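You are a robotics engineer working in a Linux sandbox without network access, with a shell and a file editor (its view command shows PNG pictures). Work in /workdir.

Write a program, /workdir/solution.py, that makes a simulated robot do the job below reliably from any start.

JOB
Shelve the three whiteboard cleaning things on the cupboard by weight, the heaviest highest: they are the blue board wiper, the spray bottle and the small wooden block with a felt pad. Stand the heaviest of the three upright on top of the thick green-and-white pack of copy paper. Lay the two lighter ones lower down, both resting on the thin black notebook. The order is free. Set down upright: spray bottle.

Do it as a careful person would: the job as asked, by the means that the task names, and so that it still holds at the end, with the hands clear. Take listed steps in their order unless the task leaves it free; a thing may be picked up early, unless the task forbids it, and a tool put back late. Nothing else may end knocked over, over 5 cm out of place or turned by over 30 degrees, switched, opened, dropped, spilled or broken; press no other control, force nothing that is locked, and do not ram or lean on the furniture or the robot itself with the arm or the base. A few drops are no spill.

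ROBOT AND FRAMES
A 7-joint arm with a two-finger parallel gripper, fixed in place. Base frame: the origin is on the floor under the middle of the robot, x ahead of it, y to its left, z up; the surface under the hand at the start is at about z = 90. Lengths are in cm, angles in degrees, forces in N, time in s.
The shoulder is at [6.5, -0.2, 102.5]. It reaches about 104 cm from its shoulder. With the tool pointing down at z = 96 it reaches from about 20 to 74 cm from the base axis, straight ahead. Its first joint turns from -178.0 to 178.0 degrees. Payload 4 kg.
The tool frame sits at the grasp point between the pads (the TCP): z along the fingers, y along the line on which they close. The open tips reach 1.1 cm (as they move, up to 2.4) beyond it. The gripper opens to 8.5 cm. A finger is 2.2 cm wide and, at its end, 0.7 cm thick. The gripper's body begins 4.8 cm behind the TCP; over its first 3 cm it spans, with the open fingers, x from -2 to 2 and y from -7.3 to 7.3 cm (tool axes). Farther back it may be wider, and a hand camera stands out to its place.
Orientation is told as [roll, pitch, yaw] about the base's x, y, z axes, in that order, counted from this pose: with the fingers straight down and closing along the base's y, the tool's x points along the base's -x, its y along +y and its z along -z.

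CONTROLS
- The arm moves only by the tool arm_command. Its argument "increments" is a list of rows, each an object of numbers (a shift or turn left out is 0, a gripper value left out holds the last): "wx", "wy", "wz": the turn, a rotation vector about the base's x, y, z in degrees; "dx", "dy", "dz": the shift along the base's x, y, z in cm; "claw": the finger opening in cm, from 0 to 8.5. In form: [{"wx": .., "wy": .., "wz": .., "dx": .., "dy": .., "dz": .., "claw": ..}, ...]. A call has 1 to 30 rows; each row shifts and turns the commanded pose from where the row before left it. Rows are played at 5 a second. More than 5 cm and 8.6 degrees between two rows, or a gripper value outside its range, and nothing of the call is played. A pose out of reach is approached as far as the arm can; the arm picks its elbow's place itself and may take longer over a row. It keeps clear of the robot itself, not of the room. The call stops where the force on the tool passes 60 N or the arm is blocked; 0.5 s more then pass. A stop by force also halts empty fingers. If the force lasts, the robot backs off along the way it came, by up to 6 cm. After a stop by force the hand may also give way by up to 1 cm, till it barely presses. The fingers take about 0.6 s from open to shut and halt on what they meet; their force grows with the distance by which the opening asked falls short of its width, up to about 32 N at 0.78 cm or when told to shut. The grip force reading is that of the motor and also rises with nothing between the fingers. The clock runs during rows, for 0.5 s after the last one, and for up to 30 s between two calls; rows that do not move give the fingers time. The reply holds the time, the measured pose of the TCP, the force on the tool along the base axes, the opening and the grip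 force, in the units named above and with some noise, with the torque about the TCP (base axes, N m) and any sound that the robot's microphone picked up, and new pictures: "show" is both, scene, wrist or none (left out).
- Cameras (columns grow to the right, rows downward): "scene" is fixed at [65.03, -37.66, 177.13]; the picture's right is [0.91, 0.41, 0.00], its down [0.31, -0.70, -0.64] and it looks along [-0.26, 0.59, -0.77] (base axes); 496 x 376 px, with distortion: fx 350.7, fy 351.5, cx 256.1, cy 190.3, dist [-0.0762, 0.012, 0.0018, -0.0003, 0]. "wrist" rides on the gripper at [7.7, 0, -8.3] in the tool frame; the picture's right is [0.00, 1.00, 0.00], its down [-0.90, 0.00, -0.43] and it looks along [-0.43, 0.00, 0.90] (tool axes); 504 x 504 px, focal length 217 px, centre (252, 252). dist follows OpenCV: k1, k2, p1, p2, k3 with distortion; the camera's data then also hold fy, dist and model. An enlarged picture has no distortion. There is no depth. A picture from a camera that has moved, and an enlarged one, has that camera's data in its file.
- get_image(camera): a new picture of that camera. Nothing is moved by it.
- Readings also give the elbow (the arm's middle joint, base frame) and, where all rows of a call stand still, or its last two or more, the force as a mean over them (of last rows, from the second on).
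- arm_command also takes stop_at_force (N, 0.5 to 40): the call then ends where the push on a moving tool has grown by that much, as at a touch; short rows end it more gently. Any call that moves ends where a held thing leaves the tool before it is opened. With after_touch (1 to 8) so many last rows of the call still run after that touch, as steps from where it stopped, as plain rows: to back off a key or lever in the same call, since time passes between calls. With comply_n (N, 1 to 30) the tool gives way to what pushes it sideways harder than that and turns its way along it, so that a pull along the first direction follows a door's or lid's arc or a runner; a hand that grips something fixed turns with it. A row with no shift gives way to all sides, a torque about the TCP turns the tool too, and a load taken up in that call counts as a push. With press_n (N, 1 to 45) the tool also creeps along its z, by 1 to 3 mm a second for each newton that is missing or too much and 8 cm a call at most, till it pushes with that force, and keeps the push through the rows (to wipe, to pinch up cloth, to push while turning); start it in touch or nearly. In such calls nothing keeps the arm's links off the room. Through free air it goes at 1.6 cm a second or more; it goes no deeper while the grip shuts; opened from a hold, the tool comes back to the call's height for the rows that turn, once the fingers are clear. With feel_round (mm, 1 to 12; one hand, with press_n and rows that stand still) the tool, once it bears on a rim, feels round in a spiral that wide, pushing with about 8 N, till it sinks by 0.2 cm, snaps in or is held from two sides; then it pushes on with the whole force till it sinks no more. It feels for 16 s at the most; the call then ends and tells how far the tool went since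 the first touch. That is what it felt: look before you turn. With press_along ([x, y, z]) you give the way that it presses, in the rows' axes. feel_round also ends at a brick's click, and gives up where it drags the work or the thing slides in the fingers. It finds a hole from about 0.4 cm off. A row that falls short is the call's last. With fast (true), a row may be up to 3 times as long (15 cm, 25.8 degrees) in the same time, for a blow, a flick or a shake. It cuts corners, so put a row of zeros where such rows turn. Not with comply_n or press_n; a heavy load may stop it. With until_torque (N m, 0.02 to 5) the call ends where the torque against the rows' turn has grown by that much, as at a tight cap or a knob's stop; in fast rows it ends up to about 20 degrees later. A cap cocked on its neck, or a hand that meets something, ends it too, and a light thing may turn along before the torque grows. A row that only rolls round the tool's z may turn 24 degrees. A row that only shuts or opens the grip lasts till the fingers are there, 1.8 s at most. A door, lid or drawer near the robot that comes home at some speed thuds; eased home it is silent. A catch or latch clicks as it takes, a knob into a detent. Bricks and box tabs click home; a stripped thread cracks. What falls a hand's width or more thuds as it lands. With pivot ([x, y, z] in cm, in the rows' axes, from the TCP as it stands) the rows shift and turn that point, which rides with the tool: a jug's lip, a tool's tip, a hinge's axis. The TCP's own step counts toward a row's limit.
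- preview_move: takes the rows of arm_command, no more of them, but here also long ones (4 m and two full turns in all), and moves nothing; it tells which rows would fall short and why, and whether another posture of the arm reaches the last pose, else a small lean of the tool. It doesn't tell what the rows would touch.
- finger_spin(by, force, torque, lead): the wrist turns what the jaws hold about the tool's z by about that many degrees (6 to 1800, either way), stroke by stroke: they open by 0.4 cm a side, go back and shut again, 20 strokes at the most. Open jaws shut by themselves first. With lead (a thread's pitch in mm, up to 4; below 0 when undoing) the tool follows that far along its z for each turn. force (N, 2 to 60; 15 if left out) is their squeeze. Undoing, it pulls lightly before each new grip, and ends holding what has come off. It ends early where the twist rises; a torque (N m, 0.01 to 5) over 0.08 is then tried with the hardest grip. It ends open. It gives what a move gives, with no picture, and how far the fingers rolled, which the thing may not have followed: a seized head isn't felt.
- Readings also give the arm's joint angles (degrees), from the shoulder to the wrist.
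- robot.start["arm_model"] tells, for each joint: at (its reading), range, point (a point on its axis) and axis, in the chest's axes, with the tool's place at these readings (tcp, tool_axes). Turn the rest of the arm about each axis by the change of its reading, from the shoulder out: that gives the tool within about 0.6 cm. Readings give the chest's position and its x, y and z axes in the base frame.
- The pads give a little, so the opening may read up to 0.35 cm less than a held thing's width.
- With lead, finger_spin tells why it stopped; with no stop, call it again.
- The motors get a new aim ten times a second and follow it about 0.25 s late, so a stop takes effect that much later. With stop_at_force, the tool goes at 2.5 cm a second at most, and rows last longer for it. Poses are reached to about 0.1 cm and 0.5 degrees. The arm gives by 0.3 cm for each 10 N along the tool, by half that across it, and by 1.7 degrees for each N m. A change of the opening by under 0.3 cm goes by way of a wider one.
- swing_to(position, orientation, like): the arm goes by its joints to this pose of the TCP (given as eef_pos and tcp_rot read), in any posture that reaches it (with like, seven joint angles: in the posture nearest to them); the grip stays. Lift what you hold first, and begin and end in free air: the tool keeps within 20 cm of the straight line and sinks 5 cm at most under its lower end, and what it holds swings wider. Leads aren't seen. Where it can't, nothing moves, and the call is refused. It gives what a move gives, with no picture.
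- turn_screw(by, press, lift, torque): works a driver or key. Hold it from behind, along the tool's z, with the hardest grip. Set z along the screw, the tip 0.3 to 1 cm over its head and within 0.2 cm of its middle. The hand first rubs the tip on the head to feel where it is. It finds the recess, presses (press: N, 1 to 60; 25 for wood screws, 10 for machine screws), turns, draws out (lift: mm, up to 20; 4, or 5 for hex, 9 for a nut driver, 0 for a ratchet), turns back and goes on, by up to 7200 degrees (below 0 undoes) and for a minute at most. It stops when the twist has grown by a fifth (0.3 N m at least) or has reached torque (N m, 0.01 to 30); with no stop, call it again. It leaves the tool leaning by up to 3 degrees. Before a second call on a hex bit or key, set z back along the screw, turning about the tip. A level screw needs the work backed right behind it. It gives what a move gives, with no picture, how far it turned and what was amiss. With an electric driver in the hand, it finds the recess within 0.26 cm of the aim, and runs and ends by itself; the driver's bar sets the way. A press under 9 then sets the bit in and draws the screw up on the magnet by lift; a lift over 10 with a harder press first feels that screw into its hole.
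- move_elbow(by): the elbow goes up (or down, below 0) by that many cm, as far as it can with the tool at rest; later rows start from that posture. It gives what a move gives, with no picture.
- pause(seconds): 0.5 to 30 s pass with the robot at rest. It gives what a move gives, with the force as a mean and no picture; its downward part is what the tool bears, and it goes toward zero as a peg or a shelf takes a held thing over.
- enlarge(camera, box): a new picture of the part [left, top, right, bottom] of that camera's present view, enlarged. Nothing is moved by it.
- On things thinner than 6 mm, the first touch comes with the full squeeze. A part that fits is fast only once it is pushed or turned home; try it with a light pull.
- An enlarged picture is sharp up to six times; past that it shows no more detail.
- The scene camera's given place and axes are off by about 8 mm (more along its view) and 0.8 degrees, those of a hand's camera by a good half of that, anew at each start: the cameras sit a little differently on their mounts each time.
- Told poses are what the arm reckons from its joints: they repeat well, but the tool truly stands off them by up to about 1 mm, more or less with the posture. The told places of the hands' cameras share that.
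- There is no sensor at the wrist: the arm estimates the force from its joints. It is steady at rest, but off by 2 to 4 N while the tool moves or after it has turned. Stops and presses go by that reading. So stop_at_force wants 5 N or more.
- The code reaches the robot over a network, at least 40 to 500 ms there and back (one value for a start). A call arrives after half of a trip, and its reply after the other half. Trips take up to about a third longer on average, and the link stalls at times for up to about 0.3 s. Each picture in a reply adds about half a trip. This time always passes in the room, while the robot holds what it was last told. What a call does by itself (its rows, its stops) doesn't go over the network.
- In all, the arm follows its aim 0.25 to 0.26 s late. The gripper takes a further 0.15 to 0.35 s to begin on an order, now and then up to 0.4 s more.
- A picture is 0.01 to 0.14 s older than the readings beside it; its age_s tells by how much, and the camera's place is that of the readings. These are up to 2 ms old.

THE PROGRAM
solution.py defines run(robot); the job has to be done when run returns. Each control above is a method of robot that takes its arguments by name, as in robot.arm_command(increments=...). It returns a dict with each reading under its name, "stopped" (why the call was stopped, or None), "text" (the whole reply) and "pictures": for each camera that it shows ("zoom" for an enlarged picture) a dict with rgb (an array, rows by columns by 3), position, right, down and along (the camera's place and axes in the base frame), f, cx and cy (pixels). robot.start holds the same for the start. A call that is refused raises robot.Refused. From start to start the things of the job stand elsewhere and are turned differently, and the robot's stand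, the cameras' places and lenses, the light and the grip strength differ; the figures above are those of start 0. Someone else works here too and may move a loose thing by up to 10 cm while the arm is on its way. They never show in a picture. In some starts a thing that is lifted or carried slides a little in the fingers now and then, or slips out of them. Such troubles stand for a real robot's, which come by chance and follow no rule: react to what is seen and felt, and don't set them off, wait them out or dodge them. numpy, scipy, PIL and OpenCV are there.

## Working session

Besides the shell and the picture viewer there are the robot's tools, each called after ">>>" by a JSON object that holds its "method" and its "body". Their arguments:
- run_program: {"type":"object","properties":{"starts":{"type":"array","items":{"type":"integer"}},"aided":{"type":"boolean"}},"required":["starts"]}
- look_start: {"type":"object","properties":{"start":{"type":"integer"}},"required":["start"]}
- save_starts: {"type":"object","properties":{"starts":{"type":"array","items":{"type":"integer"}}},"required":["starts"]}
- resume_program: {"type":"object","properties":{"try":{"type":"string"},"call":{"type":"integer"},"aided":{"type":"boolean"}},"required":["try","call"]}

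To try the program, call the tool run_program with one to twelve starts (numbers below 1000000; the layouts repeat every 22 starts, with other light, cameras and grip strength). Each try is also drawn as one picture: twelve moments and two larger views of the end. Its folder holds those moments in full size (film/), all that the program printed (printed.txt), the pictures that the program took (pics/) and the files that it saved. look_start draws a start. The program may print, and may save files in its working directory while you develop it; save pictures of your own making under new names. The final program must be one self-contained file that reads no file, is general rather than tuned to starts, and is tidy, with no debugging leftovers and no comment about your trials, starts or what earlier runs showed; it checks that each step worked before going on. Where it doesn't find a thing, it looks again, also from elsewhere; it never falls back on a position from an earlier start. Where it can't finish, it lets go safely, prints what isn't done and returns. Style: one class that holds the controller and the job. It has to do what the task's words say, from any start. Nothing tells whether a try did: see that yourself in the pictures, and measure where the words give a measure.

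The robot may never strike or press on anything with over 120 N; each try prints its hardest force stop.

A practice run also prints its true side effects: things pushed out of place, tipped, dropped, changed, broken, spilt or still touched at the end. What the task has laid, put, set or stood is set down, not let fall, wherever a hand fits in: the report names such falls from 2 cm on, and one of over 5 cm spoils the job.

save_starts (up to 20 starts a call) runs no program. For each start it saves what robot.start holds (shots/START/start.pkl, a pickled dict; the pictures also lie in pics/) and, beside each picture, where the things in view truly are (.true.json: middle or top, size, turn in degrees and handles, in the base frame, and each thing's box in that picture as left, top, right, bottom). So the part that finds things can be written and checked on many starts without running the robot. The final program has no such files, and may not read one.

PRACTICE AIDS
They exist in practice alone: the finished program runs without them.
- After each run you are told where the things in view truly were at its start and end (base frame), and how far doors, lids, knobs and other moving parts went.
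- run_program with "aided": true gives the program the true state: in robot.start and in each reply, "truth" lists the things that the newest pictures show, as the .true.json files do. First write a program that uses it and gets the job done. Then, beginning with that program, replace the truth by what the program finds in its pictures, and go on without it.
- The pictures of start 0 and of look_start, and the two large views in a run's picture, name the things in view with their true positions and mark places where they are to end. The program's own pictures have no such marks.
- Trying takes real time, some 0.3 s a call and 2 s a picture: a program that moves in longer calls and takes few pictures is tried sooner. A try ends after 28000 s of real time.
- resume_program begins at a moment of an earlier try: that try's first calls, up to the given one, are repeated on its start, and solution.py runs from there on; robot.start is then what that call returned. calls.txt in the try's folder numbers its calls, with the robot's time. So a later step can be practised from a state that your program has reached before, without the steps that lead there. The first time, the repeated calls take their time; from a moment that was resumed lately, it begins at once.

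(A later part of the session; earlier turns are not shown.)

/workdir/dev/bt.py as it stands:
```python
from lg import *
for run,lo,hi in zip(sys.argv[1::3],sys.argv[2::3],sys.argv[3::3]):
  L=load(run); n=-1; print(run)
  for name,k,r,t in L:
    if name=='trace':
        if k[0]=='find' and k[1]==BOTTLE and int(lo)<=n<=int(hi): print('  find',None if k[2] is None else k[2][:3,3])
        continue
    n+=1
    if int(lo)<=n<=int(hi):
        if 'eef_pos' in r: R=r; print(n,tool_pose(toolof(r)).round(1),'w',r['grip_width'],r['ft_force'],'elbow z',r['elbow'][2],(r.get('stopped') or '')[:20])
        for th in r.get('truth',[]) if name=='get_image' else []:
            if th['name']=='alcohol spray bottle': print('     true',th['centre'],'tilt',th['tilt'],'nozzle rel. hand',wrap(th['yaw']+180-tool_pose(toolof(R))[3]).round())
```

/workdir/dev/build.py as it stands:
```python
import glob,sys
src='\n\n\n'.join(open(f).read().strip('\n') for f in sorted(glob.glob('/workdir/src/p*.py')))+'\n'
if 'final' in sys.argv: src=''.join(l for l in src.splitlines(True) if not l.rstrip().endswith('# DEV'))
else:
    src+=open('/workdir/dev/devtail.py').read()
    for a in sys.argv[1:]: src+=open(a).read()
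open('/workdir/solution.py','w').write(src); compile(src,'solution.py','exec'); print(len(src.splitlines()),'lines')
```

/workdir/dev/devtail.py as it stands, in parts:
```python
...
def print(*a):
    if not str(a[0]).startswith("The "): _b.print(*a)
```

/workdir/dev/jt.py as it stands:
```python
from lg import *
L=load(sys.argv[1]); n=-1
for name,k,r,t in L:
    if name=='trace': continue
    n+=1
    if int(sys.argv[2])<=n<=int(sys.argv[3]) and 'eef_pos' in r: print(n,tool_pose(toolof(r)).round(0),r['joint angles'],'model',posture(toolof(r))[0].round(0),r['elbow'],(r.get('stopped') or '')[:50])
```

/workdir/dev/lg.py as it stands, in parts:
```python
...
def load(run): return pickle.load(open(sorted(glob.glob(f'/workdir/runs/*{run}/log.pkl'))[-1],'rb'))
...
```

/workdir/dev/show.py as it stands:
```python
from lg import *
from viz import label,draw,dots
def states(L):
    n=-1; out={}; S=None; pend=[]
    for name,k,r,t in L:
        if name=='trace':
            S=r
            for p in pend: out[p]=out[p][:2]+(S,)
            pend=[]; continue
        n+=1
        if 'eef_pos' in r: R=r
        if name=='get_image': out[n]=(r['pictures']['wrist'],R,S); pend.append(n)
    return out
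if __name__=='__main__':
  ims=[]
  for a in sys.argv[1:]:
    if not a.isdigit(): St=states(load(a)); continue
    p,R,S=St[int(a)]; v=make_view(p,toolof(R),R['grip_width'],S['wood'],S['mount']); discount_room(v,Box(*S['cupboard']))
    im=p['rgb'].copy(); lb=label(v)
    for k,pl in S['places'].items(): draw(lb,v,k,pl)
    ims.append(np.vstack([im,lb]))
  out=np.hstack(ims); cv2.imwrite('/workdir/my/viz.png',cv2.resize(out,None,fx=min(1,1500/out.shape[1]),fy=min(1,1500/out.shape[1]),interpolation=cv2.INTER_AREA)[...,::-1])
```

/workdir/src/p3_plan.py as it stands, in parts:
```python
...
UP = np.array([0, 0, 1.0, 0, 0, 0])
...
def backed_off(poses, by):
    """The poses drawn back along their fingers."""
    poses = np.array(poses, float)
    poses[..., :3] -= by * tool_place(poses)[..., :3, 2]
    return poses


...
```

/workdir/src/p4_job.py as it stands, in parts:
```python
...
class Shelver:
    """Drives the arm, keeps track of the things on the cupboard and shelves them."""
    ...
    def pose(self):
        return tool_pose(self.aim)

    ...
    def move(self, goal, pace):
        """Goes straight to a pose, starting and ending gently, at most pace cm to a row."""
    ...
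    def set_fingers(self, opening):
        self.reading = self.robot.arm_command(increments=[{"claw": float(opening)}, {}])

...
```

>>> {"method": "run_program", "body": {"starts": [12,13,8,14,1,2,9,16,20,21], "aided": true}}

```text
start 12: the program ran to its end; ended at 210 s after 94 calls; force stops 0; side effects: none; picture: runs/016_start12/film.png
truly, at the start (base frame, cm): alcohol spray bottle middle [54.7, 37.2, 101.2], turned -112.0 degrees; ream of paper middle [66.3, 5.3, 92.6], turned 62.0 degrees; felt cleaning block middle [20.9, 38.5, 91.2], turned 72.0 degrees; notebook middle [42.9, 19.6, 90.6], turned -35.0 degrees; board wiper middle [32.4, 52.9, 91.3], turned -123.0 degrees; alcohol spray bottle trigger middle [55.9, 40.0, 108.0], turned to -0.0 degrees (shut 0.0, open 20.0); glue stick middle [29.9, 41.2, 94.8], turned 45.0 degrees; book middle [26.0, 57.9, 101.7], turned -45.0 degrees; book middle [23.3, 60.5, 101.7], turned -45.0 degrees; book middle [20.7, 63.1, 101.7], turned -45.0 degrees
truly, at the end (base frame, cm): alcohol spray bottle middle [68.7, 6.9, 106.4], turned 152.0 degrees; ream of paper middle [66.3, 5.3, 92.6], turned 62.0 degrees; felt cleaning block middle [20.9, 38.5, 91.2], turned 72.0 degrees; notebook middle [42.8, 19.6, 90.6], turned -35.0 degrees; board wiper middle [32.4, 52.9, 91.3], turned -123.0 degrees; book middle [26.0, 57.9, 101.7], turned -45.0 degrees; book middle [23.3, 60.5, 101.7], turned -45.0 degrees; glue stick middle [29.9, 41.2, 94.8], turned 45.0 degrees; book middle [20.7, 63.1, 101.7], turned -45.0 degrees
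truly, parts that move: alcohol spray bottle trigger turns from 0 (shut) to 20 (open) degrees: -0 at the start, -0 to -0 on the way, -0 at the end
Setback: TIPPED toward 120

start 13: the program ran to its end; ended at 187 s after 89 calls; force stops 0; side effects: none; picture: runs/016_start13/film.png
truly, at the start (base frame, cm): alcohol spray bottle middle [67.3, 14.5, 101.2], turned -5.0 degrees; ream of paper middle [41.6, -36.5, 92.6], turned 159.0 degrees; felt cleaning block middle [35.3, 20.9, 91.2], turned -15.0 degrees; notebook middle [60.8, -7.4, 90.6], turned 97.0 degrees; board wiper middle [33.2, 35.3, 91.3], turned 45.0 degrees; book middle [54.3, 27.6, 101.7], turned -90.0 degrees; book middle [54.3, 31.3, 101.7], turned -90.0 degrees; book middle [54.3, 35.0, 101.7], turned -90.0 degrees; glue stick middle [45.3, 13.0, 94.8], turned 0.0 degrees; alcohol spray bottle trigger middle [64.2, 14.7, 108.0], turned to -0.0 degrees (shut 0.0, open 20.0)
truly, at the end (base frame, cm): alcohol spray bottle middle [38.9, -34.2, 106.4], turned -7.0 degrees; ream of paper middle [41.6, -36.5, 92.6], turned 159.0 degrees; felt cleaning block middle [35.3, 20.9, 91.2], turned -15.0 degrees; notebook middle [60.8, -7.6, 90.6], turned 97.0 degrees; board wiper middle [33.2, 35.3, 91.3], turned 45.0 degrees; book middle [54.3, 27.6, 101.7], turned -90.0 degrees; book middle [54.3, 31.3, 101.7], turned -90.0 degrees; book middle [54.3, 35.0, 101.7], turned -90.0 degrees; glue stick middle [45.3, 13.0, 94.8], turned 0.0 degrees
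truly, parts that move: alcohol spray bottle trigger turns from 0 (shut) to 20 (open) degrees: -0 at the start, -0 to -0 on the way, -0 at the end
Setback: TIPPED toward 300

start 8: the program ran to its end; ended at 186 s after 94 calls; force stops 0; side effects: none; picture: runs/016_start8/film.png
truly, at the start (base frame, cm): alcohol spray bottle middle [36.0, 50.8, 101.2], turned -158.0 degrees; ream of paper middle [63.9, 9.4, 92.6], turned 126.0 degrees; felt cleaning block middle [27.5, 33.3, 91.2], turned -139.0 degrees; notebook middle [47.7, 40.5, 90.6], turned -34.0 degrees; board wiper middle [14.6, 50.4, 91.3], turned 149.0 degrees; glue stick middle [29.9, 41.2, 94.8], turned 45.0 degrees; book middle [26.0, 57.9, 101.7], turned -45.0 degrees; alcohol spray bottle trigger middle [38.8, 52.0, 108.0], turned to -0.0 degrees (shut 0.0, open 20.0); book middle [23.3, 60.5, 101.7], turned -45.0 degrees; book middle [20.7, 63.1, 101.7], turned -45.0 degrees
truly, at the end (base frame, cm): alcohol spray bottle middle [64.9, 8.9, 106.4], turned 155.0 degrees; ream of paper middle [63.9, 9.4, 92.6], turned 126.0 degrees; felt cleaning block middle [27.5, 33.3, 91.2], turned -139.0 degrees; notebook middle [47.7, 40.5, 90.6], turned -34.0 degrees; board wiper middle [14.6, 50.4, 91.3], turned 149.0 degrees; book middle [26.0, 57.9, 101.7], turned -45.0 degrees; book middle [23.3, 60.5, 101.7], turned -45.0 degrees; book middle [20.7, 63.1, 101.7], turned -45.0 degrees; glue stick middle [29.9, 41.2, 94.8], turned 45.0 degrees
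truly, parts that move: alcohol spray bottle trigger turns from 0 (shut) to 20 (open) degrees: -0 at the start, -0 to -0 on the way, -0 at the end
Setback: TIPPED toward 120

start 14: the program ran to its end; ended at 241 s after 115 calls; force stops 0; side effects: spray tipped; spray was dropped, not set down; picture: runs/016_start14/film.png
truly, at the start (base frame, cm): alcohol spray bottle middle [33.1, 48.7, 101.2], turned -132.0 degrees; ream of paper middle [68.7, 16.0, 92.6], turned 146.0 degrees; felt cleaning block middle [18.4, 33.9, 91.2], turned 45.0 degrees; notebook middle [43.4, 32.4, 90.6], turned -34.0 degrees; board wiper middle [7.5, 39.2, 91.3], turned 110.0 degrees; book middle [18.9, 57.9, 101.7], turned -45.0 degrees; glue stick middle [22.8, 41.2, 94.8], turned 45.0 degrees; book middle [16.3, 60.5, 101.7], turned -45.0 degrees; book middle [13.7, 63.1, 101.7], turned -45.0 degrees; alcohol spray bottle trigger middle [35.1, 51.0, 108.0], turned to -0.0 degrees (shut 0.0, open 20.0)
truly, at the end (base frame, cm): alcohol spray bottle middle [65.5, 16.2, 97.4], turned -143.0 degrees; ream of paper middle [68.7, 16.0, 92.6], turned 146.0 degrees; felt cleaning block middle [15.9, 40.0, 91.2], turned -41.0 degrees; notebook middle [43.4, 32.4, 90.6], turned -34.0 degrees; board wiper middle [7.5, 39.2, 91.3], turned 110.0 degrees; book middle [18.9, 57.9, 101.7], turned -45.0 degrees; book middle [16.3, 60.5, 101.7], turned -45.0 degrees; glue stick middle [22.8, 41.2, 94.8], turned 45.0 degrees; book middle [13.7, 63.1, 101.7], turned -45.0 degrees
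truly, parts that move: alcohol spray bottle trigger turns from 0 (shut) to 20 (open) degrees: -0 at the start, -0 to -0 on the way, -0 at the end
Setback: TIPPED toward 225
Setback: the spray bottle slipped out of the fingers

start 1: the program ran to its end; ended at 330 s after 166 calls; force stops 0; side effects: none; picture: runs/016_start1/film.png
truly, at the start (base frame, cm): alcohol spray bottle middle [39.5, 54.9, 101.2], turned -107.0 degrees; ream of paper middle [67.5, 22.7, 92.6], turned -32.0 degrees; felt cleaning block middle [20.1, 56.7, 91.2], turned -158.0 degrees; notebook middle [32.9, 34.3, 90.6], turned -27.0 degrees; board wiper middle [3.6, 51.4, 91.3], turned 161.0 degrees; glue stick middle [22.9, 48.3, 94.8], turned 45.0 degrees; book middle [18.9, 65.0, 101.7], turned -45.0 degrees; book middle [16.3, 67.6, 101.7], turned -45.0 degrees; book middle [13.7, 70.2, 101.7], turned -45.0 degrees; alcohol spray bottle trigger middle [40.4, 57.8, 108.0], turned to -0.0 degrees (shut 0.0, open 20.0)
truly, at the end (base frame, cm): alcohol spray bottle middle [68.6, 22.3, 106.4], turned -169.0 degrees; ream of paper middle [67.5, 22.7, 92.6], turned -32.0 degrees; felt cleaning block middle [20.1, 56.7, 91.2], turned -158.0 degrees; notebook middle [32.9, 34.3, 90.6], turned -27.0 degrees; board wiper middle [3.6, 51.4, 91.3], turned 161.0 degrees; book middle [18.9, 65.0, 101.7], turned -45.0 degrees; glue stick middle [22.9, 48.3, 94.8], turned 45.0 degrees; book middle [16.3, 67.6, 101.7], turned -45.0 degrees; book middle [13.7, 70.2, 101.7], turned -45.0 degrees
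truly, parts that move: alcohol spray bottle trigger turns from 0 (shut) to 20 (open) degrees: -0 at the start, -0 to -0 on the way, -0 at the end
Setback: TIPPED toward 135
Setback: the spray bottle slipped out of the fingers
Setback: the spray bottle slipped out of the fingers

start 2: the program ran to its end; ended at 224 s after 94 calls; force stops 0; side effects: none; picture: runs/016_start2/film.png
truly, at the start (base frame, cm): alcohol spray bottle middle [37.3, 61.7, 101.2], turned -173.0 degrees; ream of paper middle [57.3, 16.5, 92.6], turned 36.0 degrees; felt cleaning block middle [23.6, 55.8, 91.2], turned -45.0 degrees; notebook middle [41.1, 38.5, 90.6], turned -148.0 degrees; board wiper middle [7.6, 46.7, 91.3], turned -144.0 degrees; glue stick middle [22.9, 48.3, 94.8], turned 45.0 degrees; book middle [18.9, 65.0, 101.7], turned -45.0 degrees; book middle [16.3, 67.6, 101.7], turned -45.0 degrees; book middle [13.7, 70.2, 101.7], turned -45.0 degrees; alcohol spray bottle trigger middle [40.3, 62.1, 108.0], turned to -0.0 degrees (shut 0.0, open 20.0)
truly, at the end (base frame, cm): alcohol spray bottle middle [60.1, 15.4, 106.4], turned -127.0 degrees; ream of paper middle [57.3, 16.5, 92.6], turned 36.0 degrees; felt cleaning block middle [23.6, 55.8, 91.2], turned -45.0 degrees; notebook middle [41.2, 38.0, 90.6], turned -148.0 degrees; board wiper middle [7.6, 46.7, 91.3], turned -144.0 degrees; glue stick middle [22.9, 48.3, 94.8], turned 45.0 degrees; book middle [18.9, 65.0, 101.7], turned -45.0 degrees; book middle [16.3, 67.6, 101.7], turned -45.0 degrees; book middle [13.7, 70.2, 101.7], turned -45.0 degrees
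truly, parts that move: alcohol spray bottle trigger turns from 0 (shut) to 20 (open) degrees: -0 at the start, -0 to -0 on the way, -0 at the end
Setback: TIPPED toward 270

start 9: the program ran to its end; ended at 277 s after 100 calls; force stops 0; side effects: spray tipped; spray was dropped, not set down; picture: runs/016_start9/film.png
truly, at the start (base frame, cm): alcohol spray bottle middle [46.4, 58.3, 101.2], turned -147.0 degrees; ream of paper middle [62.4, 15.2, 92.6], turned 121.0 degrees; felt cleaning block middle [22.7, 41.1, 91.2], turned 42.0 degrees; notebook middle [38.7, 34.6, 90.6], turned 141.0 degrees; board wiper middle [27.7, 62.9, 91.3], turned 60.0 degrees; glue stick middle [22.9, 48.3, 94.8], turned 45.0 degrees; book middle [18.9, 65.0, 101.7], turned -45.0 degrees; alcohol spray bottle trigger middle [49.0, 60.0, 108.0], turned to -0.0 degrees (shut 0.0, open 20.0); book middle [16.3, 67.6, 101.7], turned -45.0 degrees; book middle [13.7, 70.2, 101.7], turned -45.0 degrees
truly, at the end (base frame, cm): alcohol spray bottle middle [50.3, 30.8, 92.5], turned 126.0 degrees; ream of paper middle [62.4, 15.2, 92.6], turned 121.0 degrees; felt cleaning block middle [22.7, 41.1, 91.2], turned 42.0 degrees; notebook middle [38.7, 34.6, 90.6], turned 141.0 degrees; board wiper middle [27.7, 62.9, 91.3], turned 60.0 degrees; glue stick middle [22.9, 48.3, 94.8], turned 45.0 degrees; book middle [18.9, 65.0, 101.7], turned -45.0 degrees; book middle [16.3, 67.6, 101.7], turned -45.0 degrees; book middle [13.7, 70.2, 101.7], turned -45.0 degrees
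truly, parts that move: alcohol spray bottle trigger turns from 0 (shut) to 20 (open) degrees: -0 at the start, -0 to -0 on the way, -0 at the end
Setback: TIPPED toward 225
Setback: the arm fell short of its aim
Setback: no grip on the spray bottle was found
Setback: no grip on the spray bottle was found
Setback: no grip on the spray bottle was found
Setback: no grip on the spray bottle was found
Setback: no grip on the spray bottle was found
Setback: no grip on the spray bottle was found
Setback: the way to the spray bottle is not clear
Setback: no grip on the spray bottle was found
Not done: the spray bottle is not known to be on the pack of copy paper.

start 16: the program ran to its end; ended at 193 s after 96 calls; force stops 0; side effects: none; picture: runs/016_start16/film.png
truly, at the start (base frame, cm): alcohol spray bottle middle [42.8, 59.6, 101.2], turned -147.0 degrees; ream of paper middle [61.2, 6.9, 92.6], turned -104.0 degrees; felt cleaning block middle [18.4, 41.7, 91.2], turned -34.0 degrees; notebook middle [39.3, 34.4, 90.6], turned 150.0 degrees; board wiper middle [6.4, 53.7, 91.3], turned -88.0 degrees; glue stick middle [26.4, 44.8, 94.8], turned 45.0 degrees; alcohol spray bottle trigger middle [45.4, 61.3, 108.0], turned to -0.0 degrees (shut 0.0, open 20.0); book middle [22.4, 61.4, 101.7], turned -45.0 degrees
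truly, at the end (base frame, cm): alcohol spray bottle middle [61.7, 6.9, 106.4], turned 149.0 degrees; ream of paper middle [61.2, 6.9, 92.6], turned -104.0 degrees; felt cleaning block middle [18.4, 41.7, 91.2], turned -34.0 degrees; notebook middle [39.3, 34.4, 90.6], turned 150.0 degrees; board wiper middle [6.4, 53.7, 91.3], turned -88.0 degrees; glue stick middle [26.4, 44.8, 94.8], turned 45.0 degrees; book middle [22.4, 61.4, 101.7], turned -45.0 degrees; book middle [19.8, 64.1, 101.7], turned -45.0 degrees; book middle [17.2, 66.7, 101.7], turned -45.0 degrees
truly, parts that move: alcohol spray bottle trigger turns from 0 (shut) to 20 (open) degrees: -0 at the start, -0 to -0 on the way, -0 at the end
Setback: TIPPED toward 150

start 20: the program ran to its end; ended at 188 s after 93 calls; force stops 0; side effects: none; picture: runs/016_start20/film.png
truly, at the start (base frame, cm): alcohol spray bottle middle [32.4, 57.6, 101.2], turned 89.0 degrees; ream of paper middle [69.3, 19.5, 92.6], turned -156.0 degrees; felt cleaning block middle [16.7, 44.4, 91.2], turned 90.0 degrees; notebook middle [38.0, 39.5, 90.6], turned 135.0 degrees; board wiper middle [0.7, 65.5, 91.3], turned -46.0 degrees; alcohol spray bottle trigger middle [32.3, 54.5, 108.0], turned to -0.0 degrees (shut 0.0, open 20.0); glue stick middle [26.4, 51.8, 94.8], turned 45.0 degrees; book middle [22.4, 68.5, 101.7], turned -45.0 degrees; book middle [19.8, 71.1, 101.7], turned -45.0 degrees; book middle [17.2, 73.7, 101.7], turned -45.0 degrees
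truly, at the end (base frame, cm): alcohol spray bottle middle [68.5, 19.1, 106.4], turned 39.0 degrees; ream of paper middle [69.3, 19.5, 92.6], turned -156.0 degrees; felt cleaning block middle [16.7, 44.4, 91.2], turned 90.0 degrees; notebook middle [38.0, 39.5, 90.6], turned 135.0 degrees; board wiper middle [0.7, 65.5, 91.3], turned -46.0 degrees; glue stick middle [26.4, 51.8, 94.8], turned 45.0 degrees; book middle [22.4, 68.5, 101.7], turned -45.0 degrees; book middle [19.8, 71.1, 101.7], turned -45.0 degrees; book middle [17.2, 73.7, 101.7], turned -45.0 degrees
truly, parts that move: alcohol spray bottle trigger turns from 0 (shut) to 20 (open) degrees: -0 at the start, -0 to -0 on the way, -0 at the end
Setback: the spray bottle slipped out of the fingers
Setback: the spray bottle slipped out of the fingers

start 21: the program ran to its end; ended at 97 s after 50 calls; force stops 0; side effects: spray tipped; spray was dropped, not set down; picture: runs/016_start21/film.png
truly, at the start (base frame, cm): alcohol spray bottle middle [22.3, 52.9, 101.2], turned -56.0 degrees; ream of paper middle [61.9, 14.6, 92.6], turned -44.0 degrees; felt cleaning block middle [12.7, 35.8, 91.2], turned 128.0 degrees; notebook middle [33.7, 29.6, 90.6], turned -33.0 degrees; board wiper middle [-0.3, 52.0, 91.3], turned -163.0 degrees; glue stick middle [19.3, 44.8, 94.8], turned 45.0 degrees; alcohol spray bottle trigger middle [20.6, 55.4, 108.0], turned to -0.0 degrees (shut 0.0, open 20.0)
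truly, at the end (base frame, cm): alcohol spray bottle middle [43.6, 49.0, 92.2], turned 43.0 degrees; ream of paper middle [61.9, 14.6, 92.6], turned -44.0 degrees; felt cleaning block middle [12.7, 35.8, 91.2], turned 128.0 degrees; notebook middle [33.7, 29.6, 90.6], turned -33.0 degrees; board wiper middle [-0.3, 52.0, 91.3], turned -163.0 degrees; glue stick middle [19.3, 44.8, 94.8], turned 45.0 degrees; book middle [15.4, 61.4, 101.7], turned -45.0 degrees; book middle [12.7, 64.1, 101.7], turned -45.0 degrees; book middle [10.1, 66.7, 101.7], turned -45.0 degrees; alcohol spray bottle trigger middle [36.8, 51.8, 91.6], turned to -0.0 degrees (shut 0.0, open 20.0)
truly, parts that move: alcohol spray bottle trigger turns from 0 (shut) to 20 (open) degrees: -0 at the start, -0 to -0 on the way, -0 at the end
Setback: TIPPED toward 165
Setback: the arm fell short of its aim
Setback: the arm fell short of its aim
Setback: the arm fell short of its aim
Setback: the arm fell short of its aim
Setback: the arm fell short of its aim
Setback: the arm fell short of its aim
Setback: the arm fell short of its aim
Setback: the arm fell short of its aim
Setback: the arm fell short of its aim
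Setback: the arm fell short of its aim
Not done: the spray bottle is not known to be on the pack of copy paper.
```

```bash
cd /workdir/dev && python3 lg.py 016_start21 24 50; python3 jt.py 016_start21 24 36;  python3 lg.py 016_start14 38 120 | grep -v get_image | awk 'NR<14 || NR>24'
```

```text
24 get_image 
25 arm_c 28  t61 [ 49.5  30.  119.2  73.6   0.4  20. ] w 2.39 fz -6.5 
26 arm_c 10  t64 [ 42.   32.1 116.6  73.  -35.   21.3] w 2.39 fz -6.1 
27 arm_c 2 claw t66 [ 41.9  32.  116.8  73.2 -35.4  21.1] w 8.51 fz -0.6 
28 arm_c 11  t69 [ 35.7  30.2 124.4  73.2 -35.4  21.1] w 8.51 fz -0.5 
29 get_image 
30 arm_c 10  t75 [ 25.7  39.8 126.6  73.4 -13.7  23. ] w 8.51 fz -1.0 
31 arm_c 2  t76 [ 25.5  39.6 127.5  73.5 -13.7  23. ] w 8.51 fz -1.3 
32 get_image 
33 arm_c 7  t79 [ 25.1  39.5 127.5  73.5 -13.2  22.8] w 8.51 fz -1.3 
34 get_image 
35 arm_c 5  t81 [ 24.9  39.5 127.5  73.5 -12.8  22.8] w 8.51 fz -1.5 
36 get_image 
37 arm_c 4  t83 [ 24.7  39.8 127.6  73.4 -12.1  23.1] w 8.51 fz -1.0 
38 get_image 
39 arm_c 6  t85 [ 24.6  39.6 127.7  73.3 -12.2  23.3] w 8.51 fz -1.6 
40 get_image 
41 arm_c 5  t88 [ 24.4  39.8 127.7  73.4 -11.6  23.1] w 8.51 fz -1.9 
42 get_image 
43 arm_c 4  t90 [ 24.4  39.8 127.7  73.4 -11.6  23.1] w 8.51 fz -1.9 
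44 get_image 
45 arm_c 6  t92 [ 24.2  39.7 127.8  73.5 -11.6  23.1] w 8.51 fz -2.6 
46 get_image 
47 arm_c 5  t94 [ 24.1  39.8 127.8  73.4 -11.2  23.1] w 8.51 fz -2.4 
48 get_image 
49 arm_c 4  t96 [ 24.1  39.8 127.8  73.4 -11.2  23.1] w 8.51 fz -2.5 
50 get_image 
   end
25 [ 49.  30. 119.  74.   0.  20.] [19.0, 20.7, -11.7, 57.9, -10.0, 87.6, 43.4] model [ 26.  20.   0.  58. -15.  88.  46.] [20.1, 4.28, 141.91] 
26 [ 42.  32. 117.  73. -35.  21.] [38.6, 0.5, -18.4, 97.3, 31.2, 53.5, 10.4] model [57.  0.  0. 98. 31. 53. 10.] [6.49, -0.41, 144.6] 
27 [ 42.  32. 117.  73. -35.  21.] [38.7, 0.4, -18.5, 97.4, 31.6, 53.6, 10.2] model [57. -0. -0. 98. 32. 54. 10.] [6.41, -0.39, 144.61] 
28 [ 36.  30. 124.  73. -35.  21.] [40.9, -6.5, -21.4, 89.2, 27.4, 68.8, 13.6] model [67. -6. -0. 90. 32. 71. 10.] [2.58, -3.7, 144.29] 
30 [ 26.  40. 127.  73. -14.  23.] [175.4, -9.0, 91.0, 70.9, 25.2, 87.1, -2.9] model [72.  3.  0. 69. 12. 84.  6.] [12.02, 0.69, 144.09] 
31 [ 26.  40. 128.  73. -14.  23.] [175.5, -8.8, 90.8, 69.2, 25.0, 88.7, -2.5] model [72.  3.  0. 68. 12. 86.  6.] [11.89, 0.71, 144.21] 
33 [ 25.  40. 128.  73. -13.  23.] [175.2, -10.3, 87.5, 69.3, 27.1, 89.8, -4.7] model [72.  2.  0. 68. 12. 86.  6.] [13.01, 0.6, 143.99] 
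35 [ 25.  40. 128.  73. -13.  23.] [175.2, -8.8, 90.2, 69.0, 24.2, 89.2, -3.0] model [72.  2.  0. 67. 11. 87.  5.] [11.89, 0.68, 144.18] 
38 arm_c 2 claw t95 [ 53.3   8.5 128.   10.2   0.4  24. ] w 3.8 fz -1.1 
39 arm_c 9  t97 [ 39.3  17.7 115.5  31.3   7.2  15.4] w 3.8 fz 0.2 
41 arm_c 9  t102 [ 25.4  26.8 102.8  52.5  13.9   6.8] w 3.8 fz -0.1 
43 arm_c 6 G t106 [ 25.   27.6 100.4  52.2  13.4   5.8] w 3.8 fz 0.6 
45 arm_c 6 G t110 [24.6 28.1 97.7 52.5 12.9  6.5] w 3.8 fz -2.1 
47 arm_c 5 G t113 [24.4 28.7 95.3 52.4 13.8  6.2] w 3.8 fz 2.7 
49 arm_c 5 G t116 [24.2 29.2 93.1 52.5 13.8  6.7] w 3.8 fz 1.5 
51 arm_c 2 claw t120 [24.2 29.3 93.2 52.6 13.9  6.8] w 2.81 fz 0.1 
52 arm_c 2  t121 [24.4 29.4 94.3 51.2 14.1  1.4] w 2.81 fz -5.5 
53 arm_c 2  t122 [24.6 29.7 96.  49.8 14.  -3.7] w 0.0 fz -0.1 
54 arm_c 11  t123 [24.6 29.7 95.9 49.9 14.  -3.8] w 0.0 fz -0.7 stopped in row 1: the held thing left the tool; the commande
55 arm_c 11  t126 [ 26.8  28.7 105.5  49.8  14.   -3.7] w 0.0 fz -2.5 
57 arm_c 6  t128 [ 21.3  34.2 115.2  63.1   7.    2.2] w 0.0 fz -2.5 
75 arm_c 5 G t170 [23.5 29.  95.4 51.9  9.3  6.3] w 3.77 fz -0.6 
77 arm_c 5 G t173 [23.4 29.5 93.1 52.  10.8  6.7] w 3.77 fz 0.1 
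79 arm_c 2 claw t176 [23.4 29.6 93.2 52.1 10.8  6.8] w 2.81 fz 0.7 
80 arm_c 2  t177 [23.6 29.7 94.4 51.  11.   1.3] w 2.81 fz -5.7 
81 arm_c 2  t178 [23.8 30.  96.  49.9 11.  -3.6] w 2.81 fz -4.6 
82 arm_c 2  t179 [24.1 30.3 97.2 48.8 11.  -8.9] w 2.81 fz -2.5 
83 arm_c 2  t180 [ 24.5  30.8  98.5  48.2  10.6 -14.1] w 2.81 fz -4.7 
84 arm_c 2  t181 [ 24.9  31.3  99.6  47.3  10.5 -19.2] w 2.81 fz -5.0 
85 arm_c 2  t182 [ 25.4  32.  100.7  46.3   9.8 -24.5] w 2.81 fz -6.3 
86 arm_c 2  t183 [ 26.   32.6 101.8  45.3   9.6 -29.6] w 2.81 fz -6.1 
87 arm_c 2  t184 [ 26.6  33.4 102.8  44.6   9.1 -34.7] w 2.81 fz -6.3 
88 arm_c 7  t186 [ 26.6  33.4 106.3  44.5   9.1 -34.7] w 2.81 fz -7.8 
   release spray bottle [  68.7   14.5  110.4 -103.7    0.   -82.2] [ 4.2  2.7 -0.3]
90 arm_c 19  t192 [ 32.4  28.  108.4 -11.5   6.9 -46.6] w 2.81 fz -7.0 
91 arm_c 19  t196 [ 38.3  22.6 110.4 -67.5   4.7 -58.3] w 2.81 fz -6.0 
93 arm_c 15  t200 [  51.    18.3  114.2 -108.     2.4  -70. ] w 2.81 fz -8.6 
95 arm_c 20  t205 [  68.8   14.4  113.7 -104.     0.1  -82.2] w 2.81 fz -7.8 
   release spray bottle [  68.7   14.5  110.5 -103.7    0.   -76.2] [ 4.2  2.7 -0. ]
97 arm_c 2  t207 [  68.8   14.4  113.8 -103.6   -0.2  -75.9] w 2.81 fz -8.5 
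99 arm_c 19 G t210 [  68.8   14.4  110.9 -103.7   -0.2  -76. ] w 2.81 fz -0.7 stopped in row 14: the force on the tool changed by as much 
100 arm_c 7 G t212 [  68.7   14.4  110.9 -103.7   -0.1  -76.1] w 2.81 fz -3.5 stopped in row 3: the force on the tool changed by as much a
101 arm_c 2 claw t213 [  68.7   14.4  110.9 -103.7   -0.   -76.1] w 4.24 fz -0.9 
102 arm_c 5  t215 [  68.8   14.6  109.6 -103.7   -0.   -76.1] w 4.24 fz -0.4 
103 arm_c 2 claw t216 [  68.7   14.5  109.5 -103.8   -0.1  -76.1] w 8.48 fz -1.9 
104 arm_c 11  t219 [  66.4    5.1  111.8 -103.8   -0.5  -76.2] w 8.48 fz -9.1 
   find spray bottle (array([73.65,  6.03, 95.2 ]), np.float64(1.0), array([  3.29,   3.18, 147.77]))
106 arm_c 11  t224 [ 52.4  11.  110.  -99.9   0.1 -28.2] w 8.53 fz 1.1 
108 arm_c 17  t229 [ 50.1  12.4 118.  -41.    0.4  -6.6] w 8.53 fz 0.4 
110 arm_c 17  t234 [ 47.8  13.7 126.   18.    0.2  15. ] w 8.53 fz 1.5 
   find spray bottle (array([65.02, 11.6 , 95.2 ]), np.float64(1.0), array([  0.2 ,  -4.09, 109.62]))
112 arm_c 10  t238 [ 35.   33.2 126.   48.9  -0.2  15. ] w 8.53 fz 1.5 
114 arm_c 9  t241 [ 16.6  42.7 126.   76.1   0.1  15.2] w 8.53 fz 2.6 
   end
```

```bash
cd /workdir/dev && python3 bt.py 016_start14 95 114; python3 lg.py 016_start14 104 120 -v | grep -v arm_c; python3 show.py 016_start14 78 98 105 107 111 113; cat > j1.py <<'E'
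from lg import *
for f in sorted(sum([glob.glob(f'/workdir/runs/{a}*/log.pkl') for a in sys.argv[1:]],[])):
    L=pickle.load(open(f,'rb')); J=np.array([r['joint angles'] for n,k,r,t in L if 'joint angles' in r])
    print(f.split('/')[3][:3],f.split('start')[1].split('/')[0],'j1 %.0f j2 %.0f j3 %.0f;'%(np.abs(J[:,0]).max(),J[3:,1].min(),np.abs(J[:,2]).max()),end=' ')
E
python3 j1.py 011 013 015 016
```

```text
016_start14
95 [  68.8   14.4  113.7 -104.     0.1  -82.2] w 2.81 [2.6, 1.2, -7.8] elbow z 131.32 
     true [70.0, 15.8, 109.6] tilt 2 nozzle rel. hand 99.0
97 [  68.8   14.4  113.8 -103.6   -0.2  -75.9] w 2.81 [2.5, 2.2, -8.5] elbow z 132.09 
     true [69.9, 15.4, 109.5] tilt 8 nozzle rel. hand 99.0
99 [  68.8   14.4  110.9 -103.7   -0.2  -76. ] w 2.81 [1.2, -0.4, -0.7] elbow z 131.2 stopped in row 14: t
100 [  68.7   14.4  110.9 -103.7   -0.1  -76.1] w 2.81 [2.0, -0.1, -3.5] elbow z 131.3 stopped in row 3: th
101 [  68.7   14.4  110.9 -103.7   -0.   -76.1] w 4.24 [1.2, 0.1, -0.9] elbow z 131.3 
102 [  68.8   14.6  109.6 -103.7   -0.   -76.1] w 4.24 [0.9, -0.7, -0.4] elbow z 130.8 
103 [  68.7   14.5  109.5 -103.8   -0.1  -76.1] w 8.48 [0.1, 0.0, -1.9] elbow z 130.8 
104 [  66.4    5.1  111.8 -103.8   -0.5  -76.2] w 8.48 [0.7, -1.3, -9.1] elbow z 131.5 
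     true [71.2, 2.7, 107.4] tilt 34 nozzle rel. hand 94.0
  find [73.65  6.03 95.2 ]
106 [ 52.4  11.  110.  -99.9   0.1 -28.2] w 8.53 [0.9, -1.5, 1.1] elbow z 142.1 
     true [65.5, 16.2, 97.4] tilt 95 nozzle rel. hand 137.0
108 [ 50.1  12.4 118.  -41.    0.4  -6.6] w 8.53 [-3.0, 0.0, 0.4] elbow z 140.5 
     true [65.5, 16.2, 97.4] tilt 95 nozzle rel. hand 78.0
110 [ 47.8  13.7 126.   18.    0.2  15. ] w 8.53 [-3.9, -1.9, 1.5] elbow z 144.0 
     true [65.5, 16.2, 97.4] tilt 95 nozzle rel. hand 19.0
  find [65.02 11.6  95.2 ]
112 [ 35.   33.2 126.   48.9  -0.2  15. ] w 8.53 [-2.5, -4.3, 1.5] elbow z 144.01 
     true [65.5, 16.2, 97.4] tilt 95 nozzle rel. hand -12.0
114 [ 16.6  42.7 126.   76.1   0.1  15.2] w 8.53 [-2.0, -0.9, 2.6] elbow z 144.01 
105 get_image 
       note 0.89>0.89(0.4) 0.1; book 0.62>0.65(0.4) 1.1; spra -0.84>-0.57(1.0) 6.2;
   find spray bottle (array([73.65,  6.03, 95.2 ]), np.float64(1.0), array([  3.29,   3.18, 147.77]))
107 get_image 
       pack 0.34>0.35(0.8) 0.6; note 0.89>0.92(1.0) 0.9; glue 0.44>0.45(1.0) 0.3; felt 0.47>0.50(0.9) 0.8;
109 get_image 
       pack 0.24>0.24(0.7) 0.4; note 0.90>0.91(0.9) 0.4; boar 0.48>0.51(1.0) 1.1; glue 0.35>0.36(1.0) 0.1; felt 0.51>0.54(1.0) 0.4;
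111 get_image 
       pack 0.31>0.32(0.9) 0.6; note 0.87>0.88(1.0) 0.4; spra -0.82>-0.90(0.7) 6.2; glue 0.37>0.38(1.0) 0.2; felt 0.70>0.73(0.4) 0.3;
   find spray bottle (array([65.02, 11.6 , 95.2 ]), np.float64(1.0), array([  0.2 ,  -4.09, 109.62]))
113 get_image 
       pack 0.45>0.46(0.7) 0.7; note 0.86>0.87(1.0) 0.5; book 0.69>0.73(0.6) 0.3; boar 0.45>0.72(0.4) 1.6; glue 0.13>0.25(1.0) 0.5; felt 0.55>0.59(0.9) 0.9;
115 get_image 
       pack 0.87>0.87(0.4) 0.5; note 0.87>0.90(1.0) 0.6; book 0.55>0.58(1.0) 0.5; boar 0.60>0.67(1.0) 1.2; glue 0.16>0.24(1.0) 0.4; felt 0.37>0.42(1.0) 0.5;
   end
011 1 j1 90 j2 -2 j3 36; 011 11 j1 99 j2 -0 j3 47; 011 15 j1 79 j2 -20 j3 67; 011 19 j1 100 j2 -2 j3 48; 011 5 j1 119 j2 -9 j3 86; 011 62 j1 68 j2 1 j3 36; 011 7 j1 109 j2 6 j3 34; 011 8 j1 96 j2 2 j3 37; 013 10 j1 95 j2 -1 j3 26; 013 12 j1 58 j2 -2 j3 30; 013 13 j1 58 j2 -15 j3 40; 013 14 j1 90 j2 -4 j3 33; 013 16 j1 77 j2 -7 j3 33; 013 17 j1 79 j2 2 j3 33; 013 20 j1 96 j2 4 j3 33; 013 21 j1 80 j2 -4 j3 54; 013 4 j1 83 j2 -3 j3 57; 013 9 j1 78 j2 8 j3 20; 015 22 j1 99 j2 -2 j3 37; 015 26 j1 84 j2 -4 j3 38; 015 28 j1 70 j2 -12 j3 57; 015 29 j1 99 j2 1 j3 29; 015 33 j1 124 j2 -4 j3 81; 015 39 j1 97 j2 2 j3 32; 015 41 j1 87 j2 2 j3 37; 015 47 j1 85 j2 6 j3 21; 015 49 j1 95 j2 -7 j3 40; 015 59 j1 75 j2 -1 j3 79; 015 71 j1 89 j2 -6 j3 37; 016 1 j1 90 j2 8 j3 74; 016 12 j1 74 j2 -2 j3 66; 016 13 j1 58 j2 5 j3 32; 016 14 j1 92 j2 -23 j3 53; 016 16 j1 91 j2 9 j3 52; 016 2 j1 136 j2 -5 j3 106; 016 20 j1 96 j2 6 j3 24; 016 21 j1 176 j2 -10 j3 91; 016 8 j1 81 j2 8 j3 98; 016 9 j1 110 j2 -14 j3 44; 
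```

View /workdir/my/viz.png

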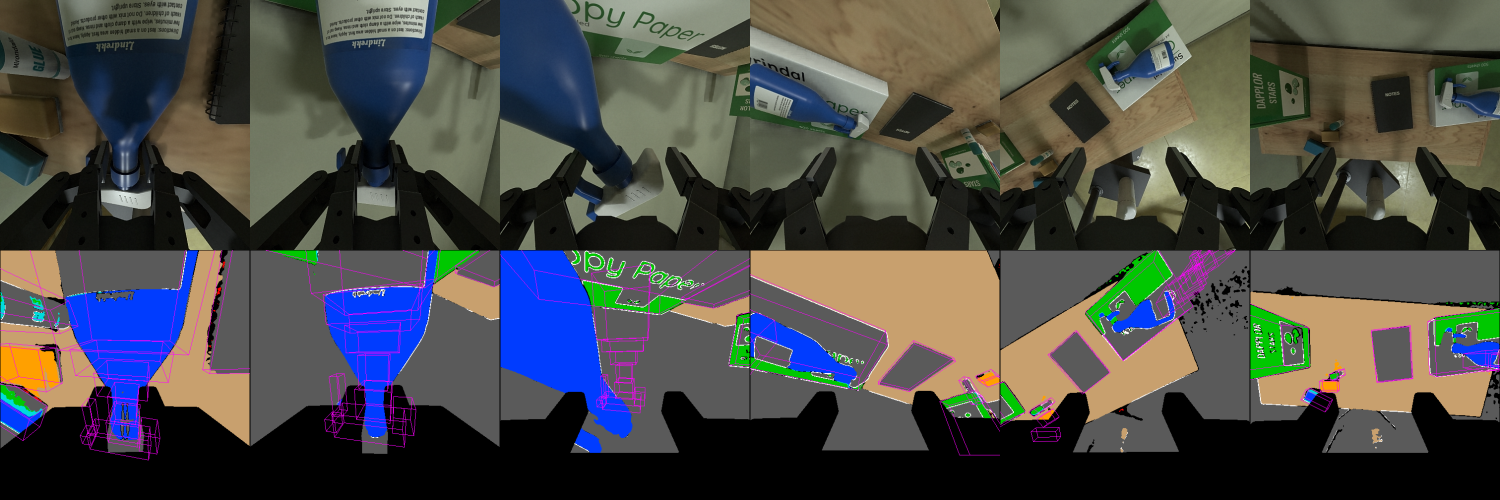

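```bash
cd /workdir/dev && sed -n 98,106p ../runs/016_start14/calls.txt; cat > x_rel.py <<'E'
def run(robot):
    s=Shelver(robot); ims=[]
    def note(t):
        r=robot.get_image(camera='wrist'); ims.append(r['pictures']['wrist']['rgb'])
        b=[x for x in r['truth'] if x['name']=='alcohol spray bottle'][0]
        print(t,s.pose.round(1),s.reading['grip_width'],s.reading['ft_force'],b['centre'],b['yaw'],b['tilt'])
    note('start'); s.set_fingers(4.2); note('4.2'); s.move(s.pose-1.35*UP,0.5); note('low'); s.set_fingers(8.5); note('open')
    for i in range(4): s.move(backed_off(s.pose,1.5),1); note('back')
    cv2.imwrite('/workdir/my/viz.png',cv2.resize(np.vstack([np.hstack(ims[:4]),np.hstack(ims[4:])]),None,fx=.75,fy=.75)[...,::-1])
E
python3 build.py /workdir/dev/x_rel.py
```

```text
98 206.8 s get_image
99 210.5 s arm_command
100 211.8 s arm_command
101 213.1 s arm_command
102 214.7 s arm_command
103 216.3 s arm_command
104 219.1 s arm_command
105 219.2 s get_image
106 223.7 s arm_command
1405 lines
```

>>> {"method": "resume_program", "body": {"try": "016_start14", "call": 100, "aided": true}}

```text
start 14: the program ran to its end; ended at 222 s after 15 calls; force stops 0; side effects: none; picture: runs/017_start14/film.png
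truly, at the start (base frame, cm): alcohol spray bottle middle [33.1, 48.7, 101.2], turned -132.0 degrees; ream of paper middle [68.7, 16.0, 92.6], turned 146.0 degrees; felt cleaning block middle [18.4, 33.9, 91.2], turned 45.0 degrees; notebook middle [43.4, 32.4, 90.6], turned -34.0 degrees; board wiper middle [7.5, 39.2, 91.3], turned 110.0 degrees; book middle [18.9, 57.9, 101.7], turned -45.0 degrees; glue stick middle [22.8, 41.2, 94.8], turned 45.0 degrees; book middle [16.3, 60.5, 101.7], turned -45.0 degrees; book middle [13.7, 63.1, 101.7], turned -45.0 degrees; alcohol spray bottle trigger middle [35.1, 51.0, 108.0], turned to -0.0 degrees (shut 0.0, open 20.0)
truly, at the end (base frame, cm): alcohol spray bottle middle [70.5, 13.5, 106.4], turned 165.0 degrees; ream of paper middle [68.7, 16.0, 92.6], turned 146.0 degrees; felt cleaning block middle [15.9, 40.0, 91.2], turned -41.0 degrees; notebook middle [43.4, 32.4, 90.6], turned -34.0 degrees; board wiper middle [7.5, 39.2, 91.3], turned 110.0 degrees; alcohol spray bottle trigger middle [73.4, 12.7, 113.2], turned to -0.0 degrees (shut 0.0, open 20.0)
truly, parts that move: alcohol spray bottle trigger turns from 0 (shut) to 20 (open) degrees: -0 at the start, -0 to -0 on the way, -0 at the end
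start [ 6.870e+01  1.440e+01  1.109e+02 -1.037e+02 -1.000e-01 -7.610e+01] 2.81 [2.0, -0.1, -3.5] [69.8, 15.4, 106.6] 175.0 8
4.2 [ 6.870e+01  1.440e+01  1.109e+02 -1.037e+02 -1.000e-01 -7.610e+01] 4.24 [1.8, 0.0, -1.0] [69.4, 13.8, 106.4] 174.0 0
low [ 6.870e+01  1.440e+01  1.096e+02 -1.037e+02 -1.000e-01 -7.610e+01] 4.24 [1.4, -0.4, 0.0] [69.4, 13.8, 106.4] 174.0 0
open [ 6.870e+01  1.440e+01  1.096e+02 -1.037e+02 -1.000e-01 -7.610e+01] 8.48 [0.3, 0.2, -1.4] [70.5, 13.4, 106.5] 167.0 0
back [ 6.840e+01  1.300e+01  1.099e+02 -1.037e+02 -1.000e-01 -7.610e+01] 8.48 [-1.0, 0.3, -2.1] [70.5, 13.3, 106.5] 167.0 1
back [ 6.800e+01  1.160e+01  1.103e+02 -1.037e+02 -1.000e-01 -7.610e+01] 8.53 [1.3, -0.8, -2.6] [70.5, 13.5, 106.4] 165.0 0
back [ 6.770e+01  1.020e+01  1.106e+02 -1.037e+02 -1.000e-01 -7.610e+01] 8.53 [0.7, -1.3, -1.5] [70.5, 13.5, 106.4] 165.0 0
back [ 6.730e+01  8.700e+00  1.110e+02 -1.037e+02 -1.000e-01 -7.610e+01] 8.53 [0.6, -0.3, -2.9] [70.5, 13.5, 106.4] 165.0 0
```

View /workdir/my/viz.png

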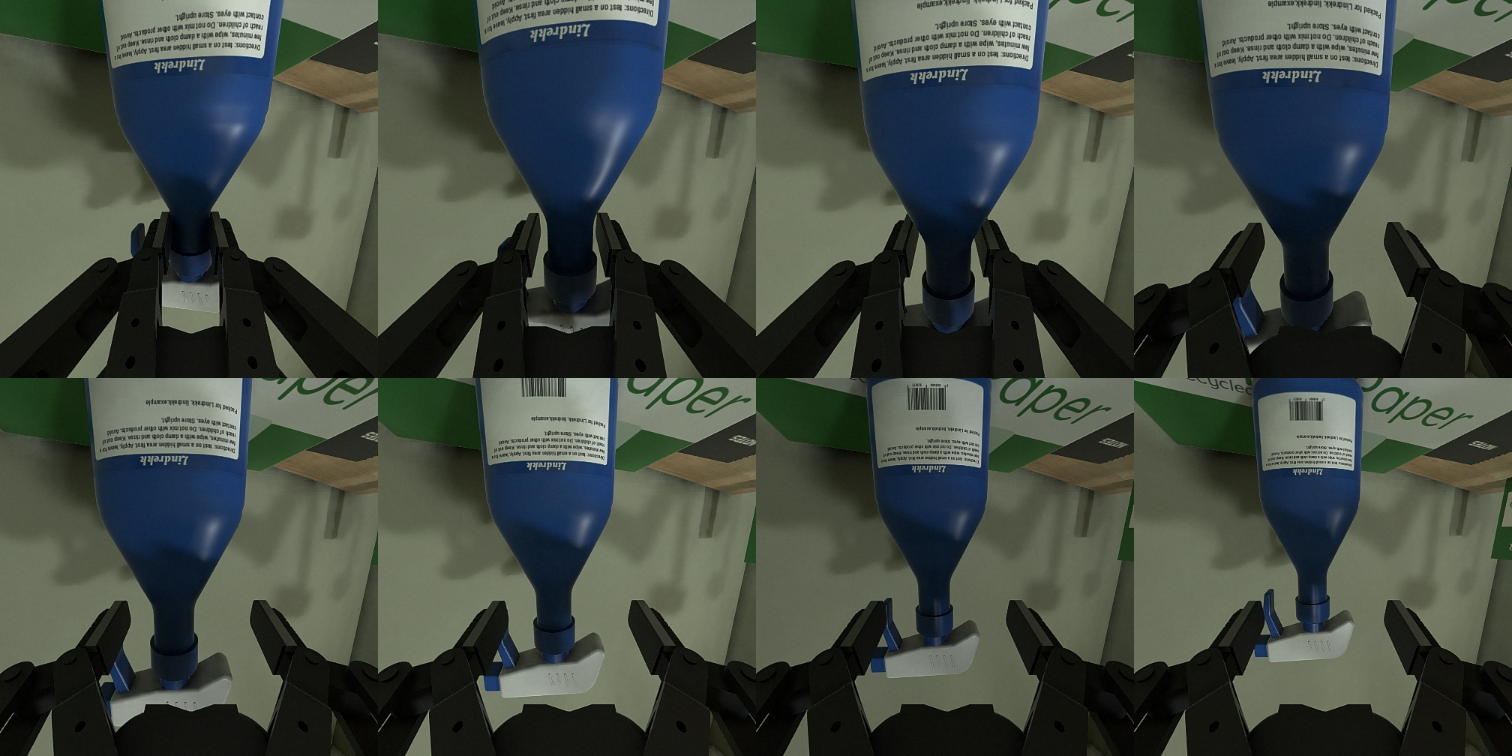

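```bash
cd /workdir/dev && python3 lg.py 016_start9 26 60 | grep -v get_image; python3 jt.py 016_start9 26 36; python3 show.py 016_start9 40 42 44 2>&1 | tail -1; cp ../runs/016_start9/film.png ../my/f.png
```

```text
27 arm_c 12  t63 [ 50.5  44.1 117.4  28.8   0.3  34.9] w 2.4 fz -5.2 
28 arm_c 13  t67 [ 45.   38.6 114.6  32.3  10.   69.9] w 2.4 fz -5.3 
29 arm_c 2 claw t70 [ 44.9  38.6 114.8  32.2   9.9  69.9] w 8.52 fz 0.0 
30 arm_c 11  t73 [ 37.3  33.2 118.2  32.1   9.9  69.9] w 8.52 fz -0.3 
32 arm_c 19  t78 [ 23.7  43.7 126.6  65.4   1.3  30.4] w 8.52 fz -0.4 
33 arm_c 2  t80 [ 23.5  43.3 127.4  65.3   1.4  30.5] w 8.52 fz -0.5 
35 arm_c 7  t86 [ 16.   39.8 125.   76.    0.2   8. ] w 8.52 fz 1.0 
37 arm_c 5  t90 [ 27.2  35.  125.   59.    0.5   8. ] w 8.52 fz 0.9 
39 arm_c 9  t94 [ 41.5  20.4 125.1  30.1   0.6   8.2] w 8.52 fz -0.1 
   find spray bottle (array([58.59, 37.8 , 92.88]), np.float64(-0.0), array([ 8.79,  6.31, -0.08]))
41 arm_c 4  t109 [ 41.2  20.2 128.   30.1   0.6   8.2] w 8.52 fz 0.2 
43 arm_c 3  t112 [ 45.9  18.5 126.   24.9   0.3  15.1] w 8.52 fz 0.6 
45 arm_c 9  t116 [ 31.9  35.5 126.   53.8   0.1  15. ] w 8.52 fz 1.3 
47 arm_c 7  t120 [ 16.5  42.7 126.1  76.1   0.   15. ] w 8.52 fz 0.9 
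   find spray bottle (array([58.53, 37.95, 92.87]), np.float64(-0.0), array([8.73, 6.46, 0.04]))
49 arm_c 3  t132 [ 16.5  42.2 128.   76.1   0.1  15. ] w 8.52 fz 0.6 
51 arm_c 3  t135 [ 21.6  45.4 128.   71.3   0.4  23.8] w 8.52 fz 1.3 
53 arm_c 9  t139 [ 39.4  34.4 128.   45.8   0.5  24. ] w 8.52 fz 0.0 
55 arm_c 10  t144 [ 51.9  13.9 128.   17.    0.5  23.9] w 8.52 fz 0.8 
   find spray bottle (array([58.44, 37.85, 93.14]), np.float64(-0.1), array([8.64, 6.36, 0.17]))
58 arm_c 6  t158 [ 41.4  20.5 125.1  30.1   0.3   8.2] w 8.52 fz 0.1 
60 arm_c 9  t162 [ 27.1  35.1 125.   58.9   0.    8. ] w 8.52 fz -0.1 
27 [ 51.  44. 117.  29.   0.  35.] [47.0, 20.3, -5.4, 68.4, 16.7, 59.5, -27.2] model [ 51.  20.   0.  68.  14.  59. -26.] [16.3, 10.22, 142.01] 
28 [ 45.  39. 115.  32.  10.  70.] [59.3, 2.2, 5.2, 125.9, 134.3, 24.0, -154.0] model [  54.    2.    0.  126.  134.   24. -154.] [7.31, 1.1, 144.49] 
29 [ 45.  39. 115.  32.  10.  70.] [59.5, 2.1, 5.1, 125.7, 133.0, 24.1, -152.8] model [  55.    2.    0.  126.  133.   24. -153.] [7.31, 1.1, 144.49] 
30 [ 37.  33. 118.  32.  10.  70.] [59.8, -13.6, -3.5, 131.4, 101.3, 25.9, -123.8] model [  65.  -14.   -0.  132.  101.   28. -123.] [1.49, -8.8, 143.4] 
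32 [ 24.  44. 127.  65.   1.  30.] [109.8, 0.9, 43.5, 73.3, -1.2, 75.7, -1.5] model [68.  2.  0. 72.  0. 76. -3.] [6.3, 1.2, 144.52] 
33 [ 23.  43. 127.  65.   1.  31.] [109.9, 0.4, 43.0, 72.0, -0.6, 77.2, -2.0] model [68.  1.  0. 71.  0. 77. -3.] [6.41, 0.92, 144.61] 
35 [ 16.  40. 125.  76.   0.   8.] [71.3, 10.6, -5.9, 57.4, 1.1, 104.1, -0.7] model [ 76.  10.   0.  58.  -0. 104.   0.] [9.0, 7.12, 143.9] 
```

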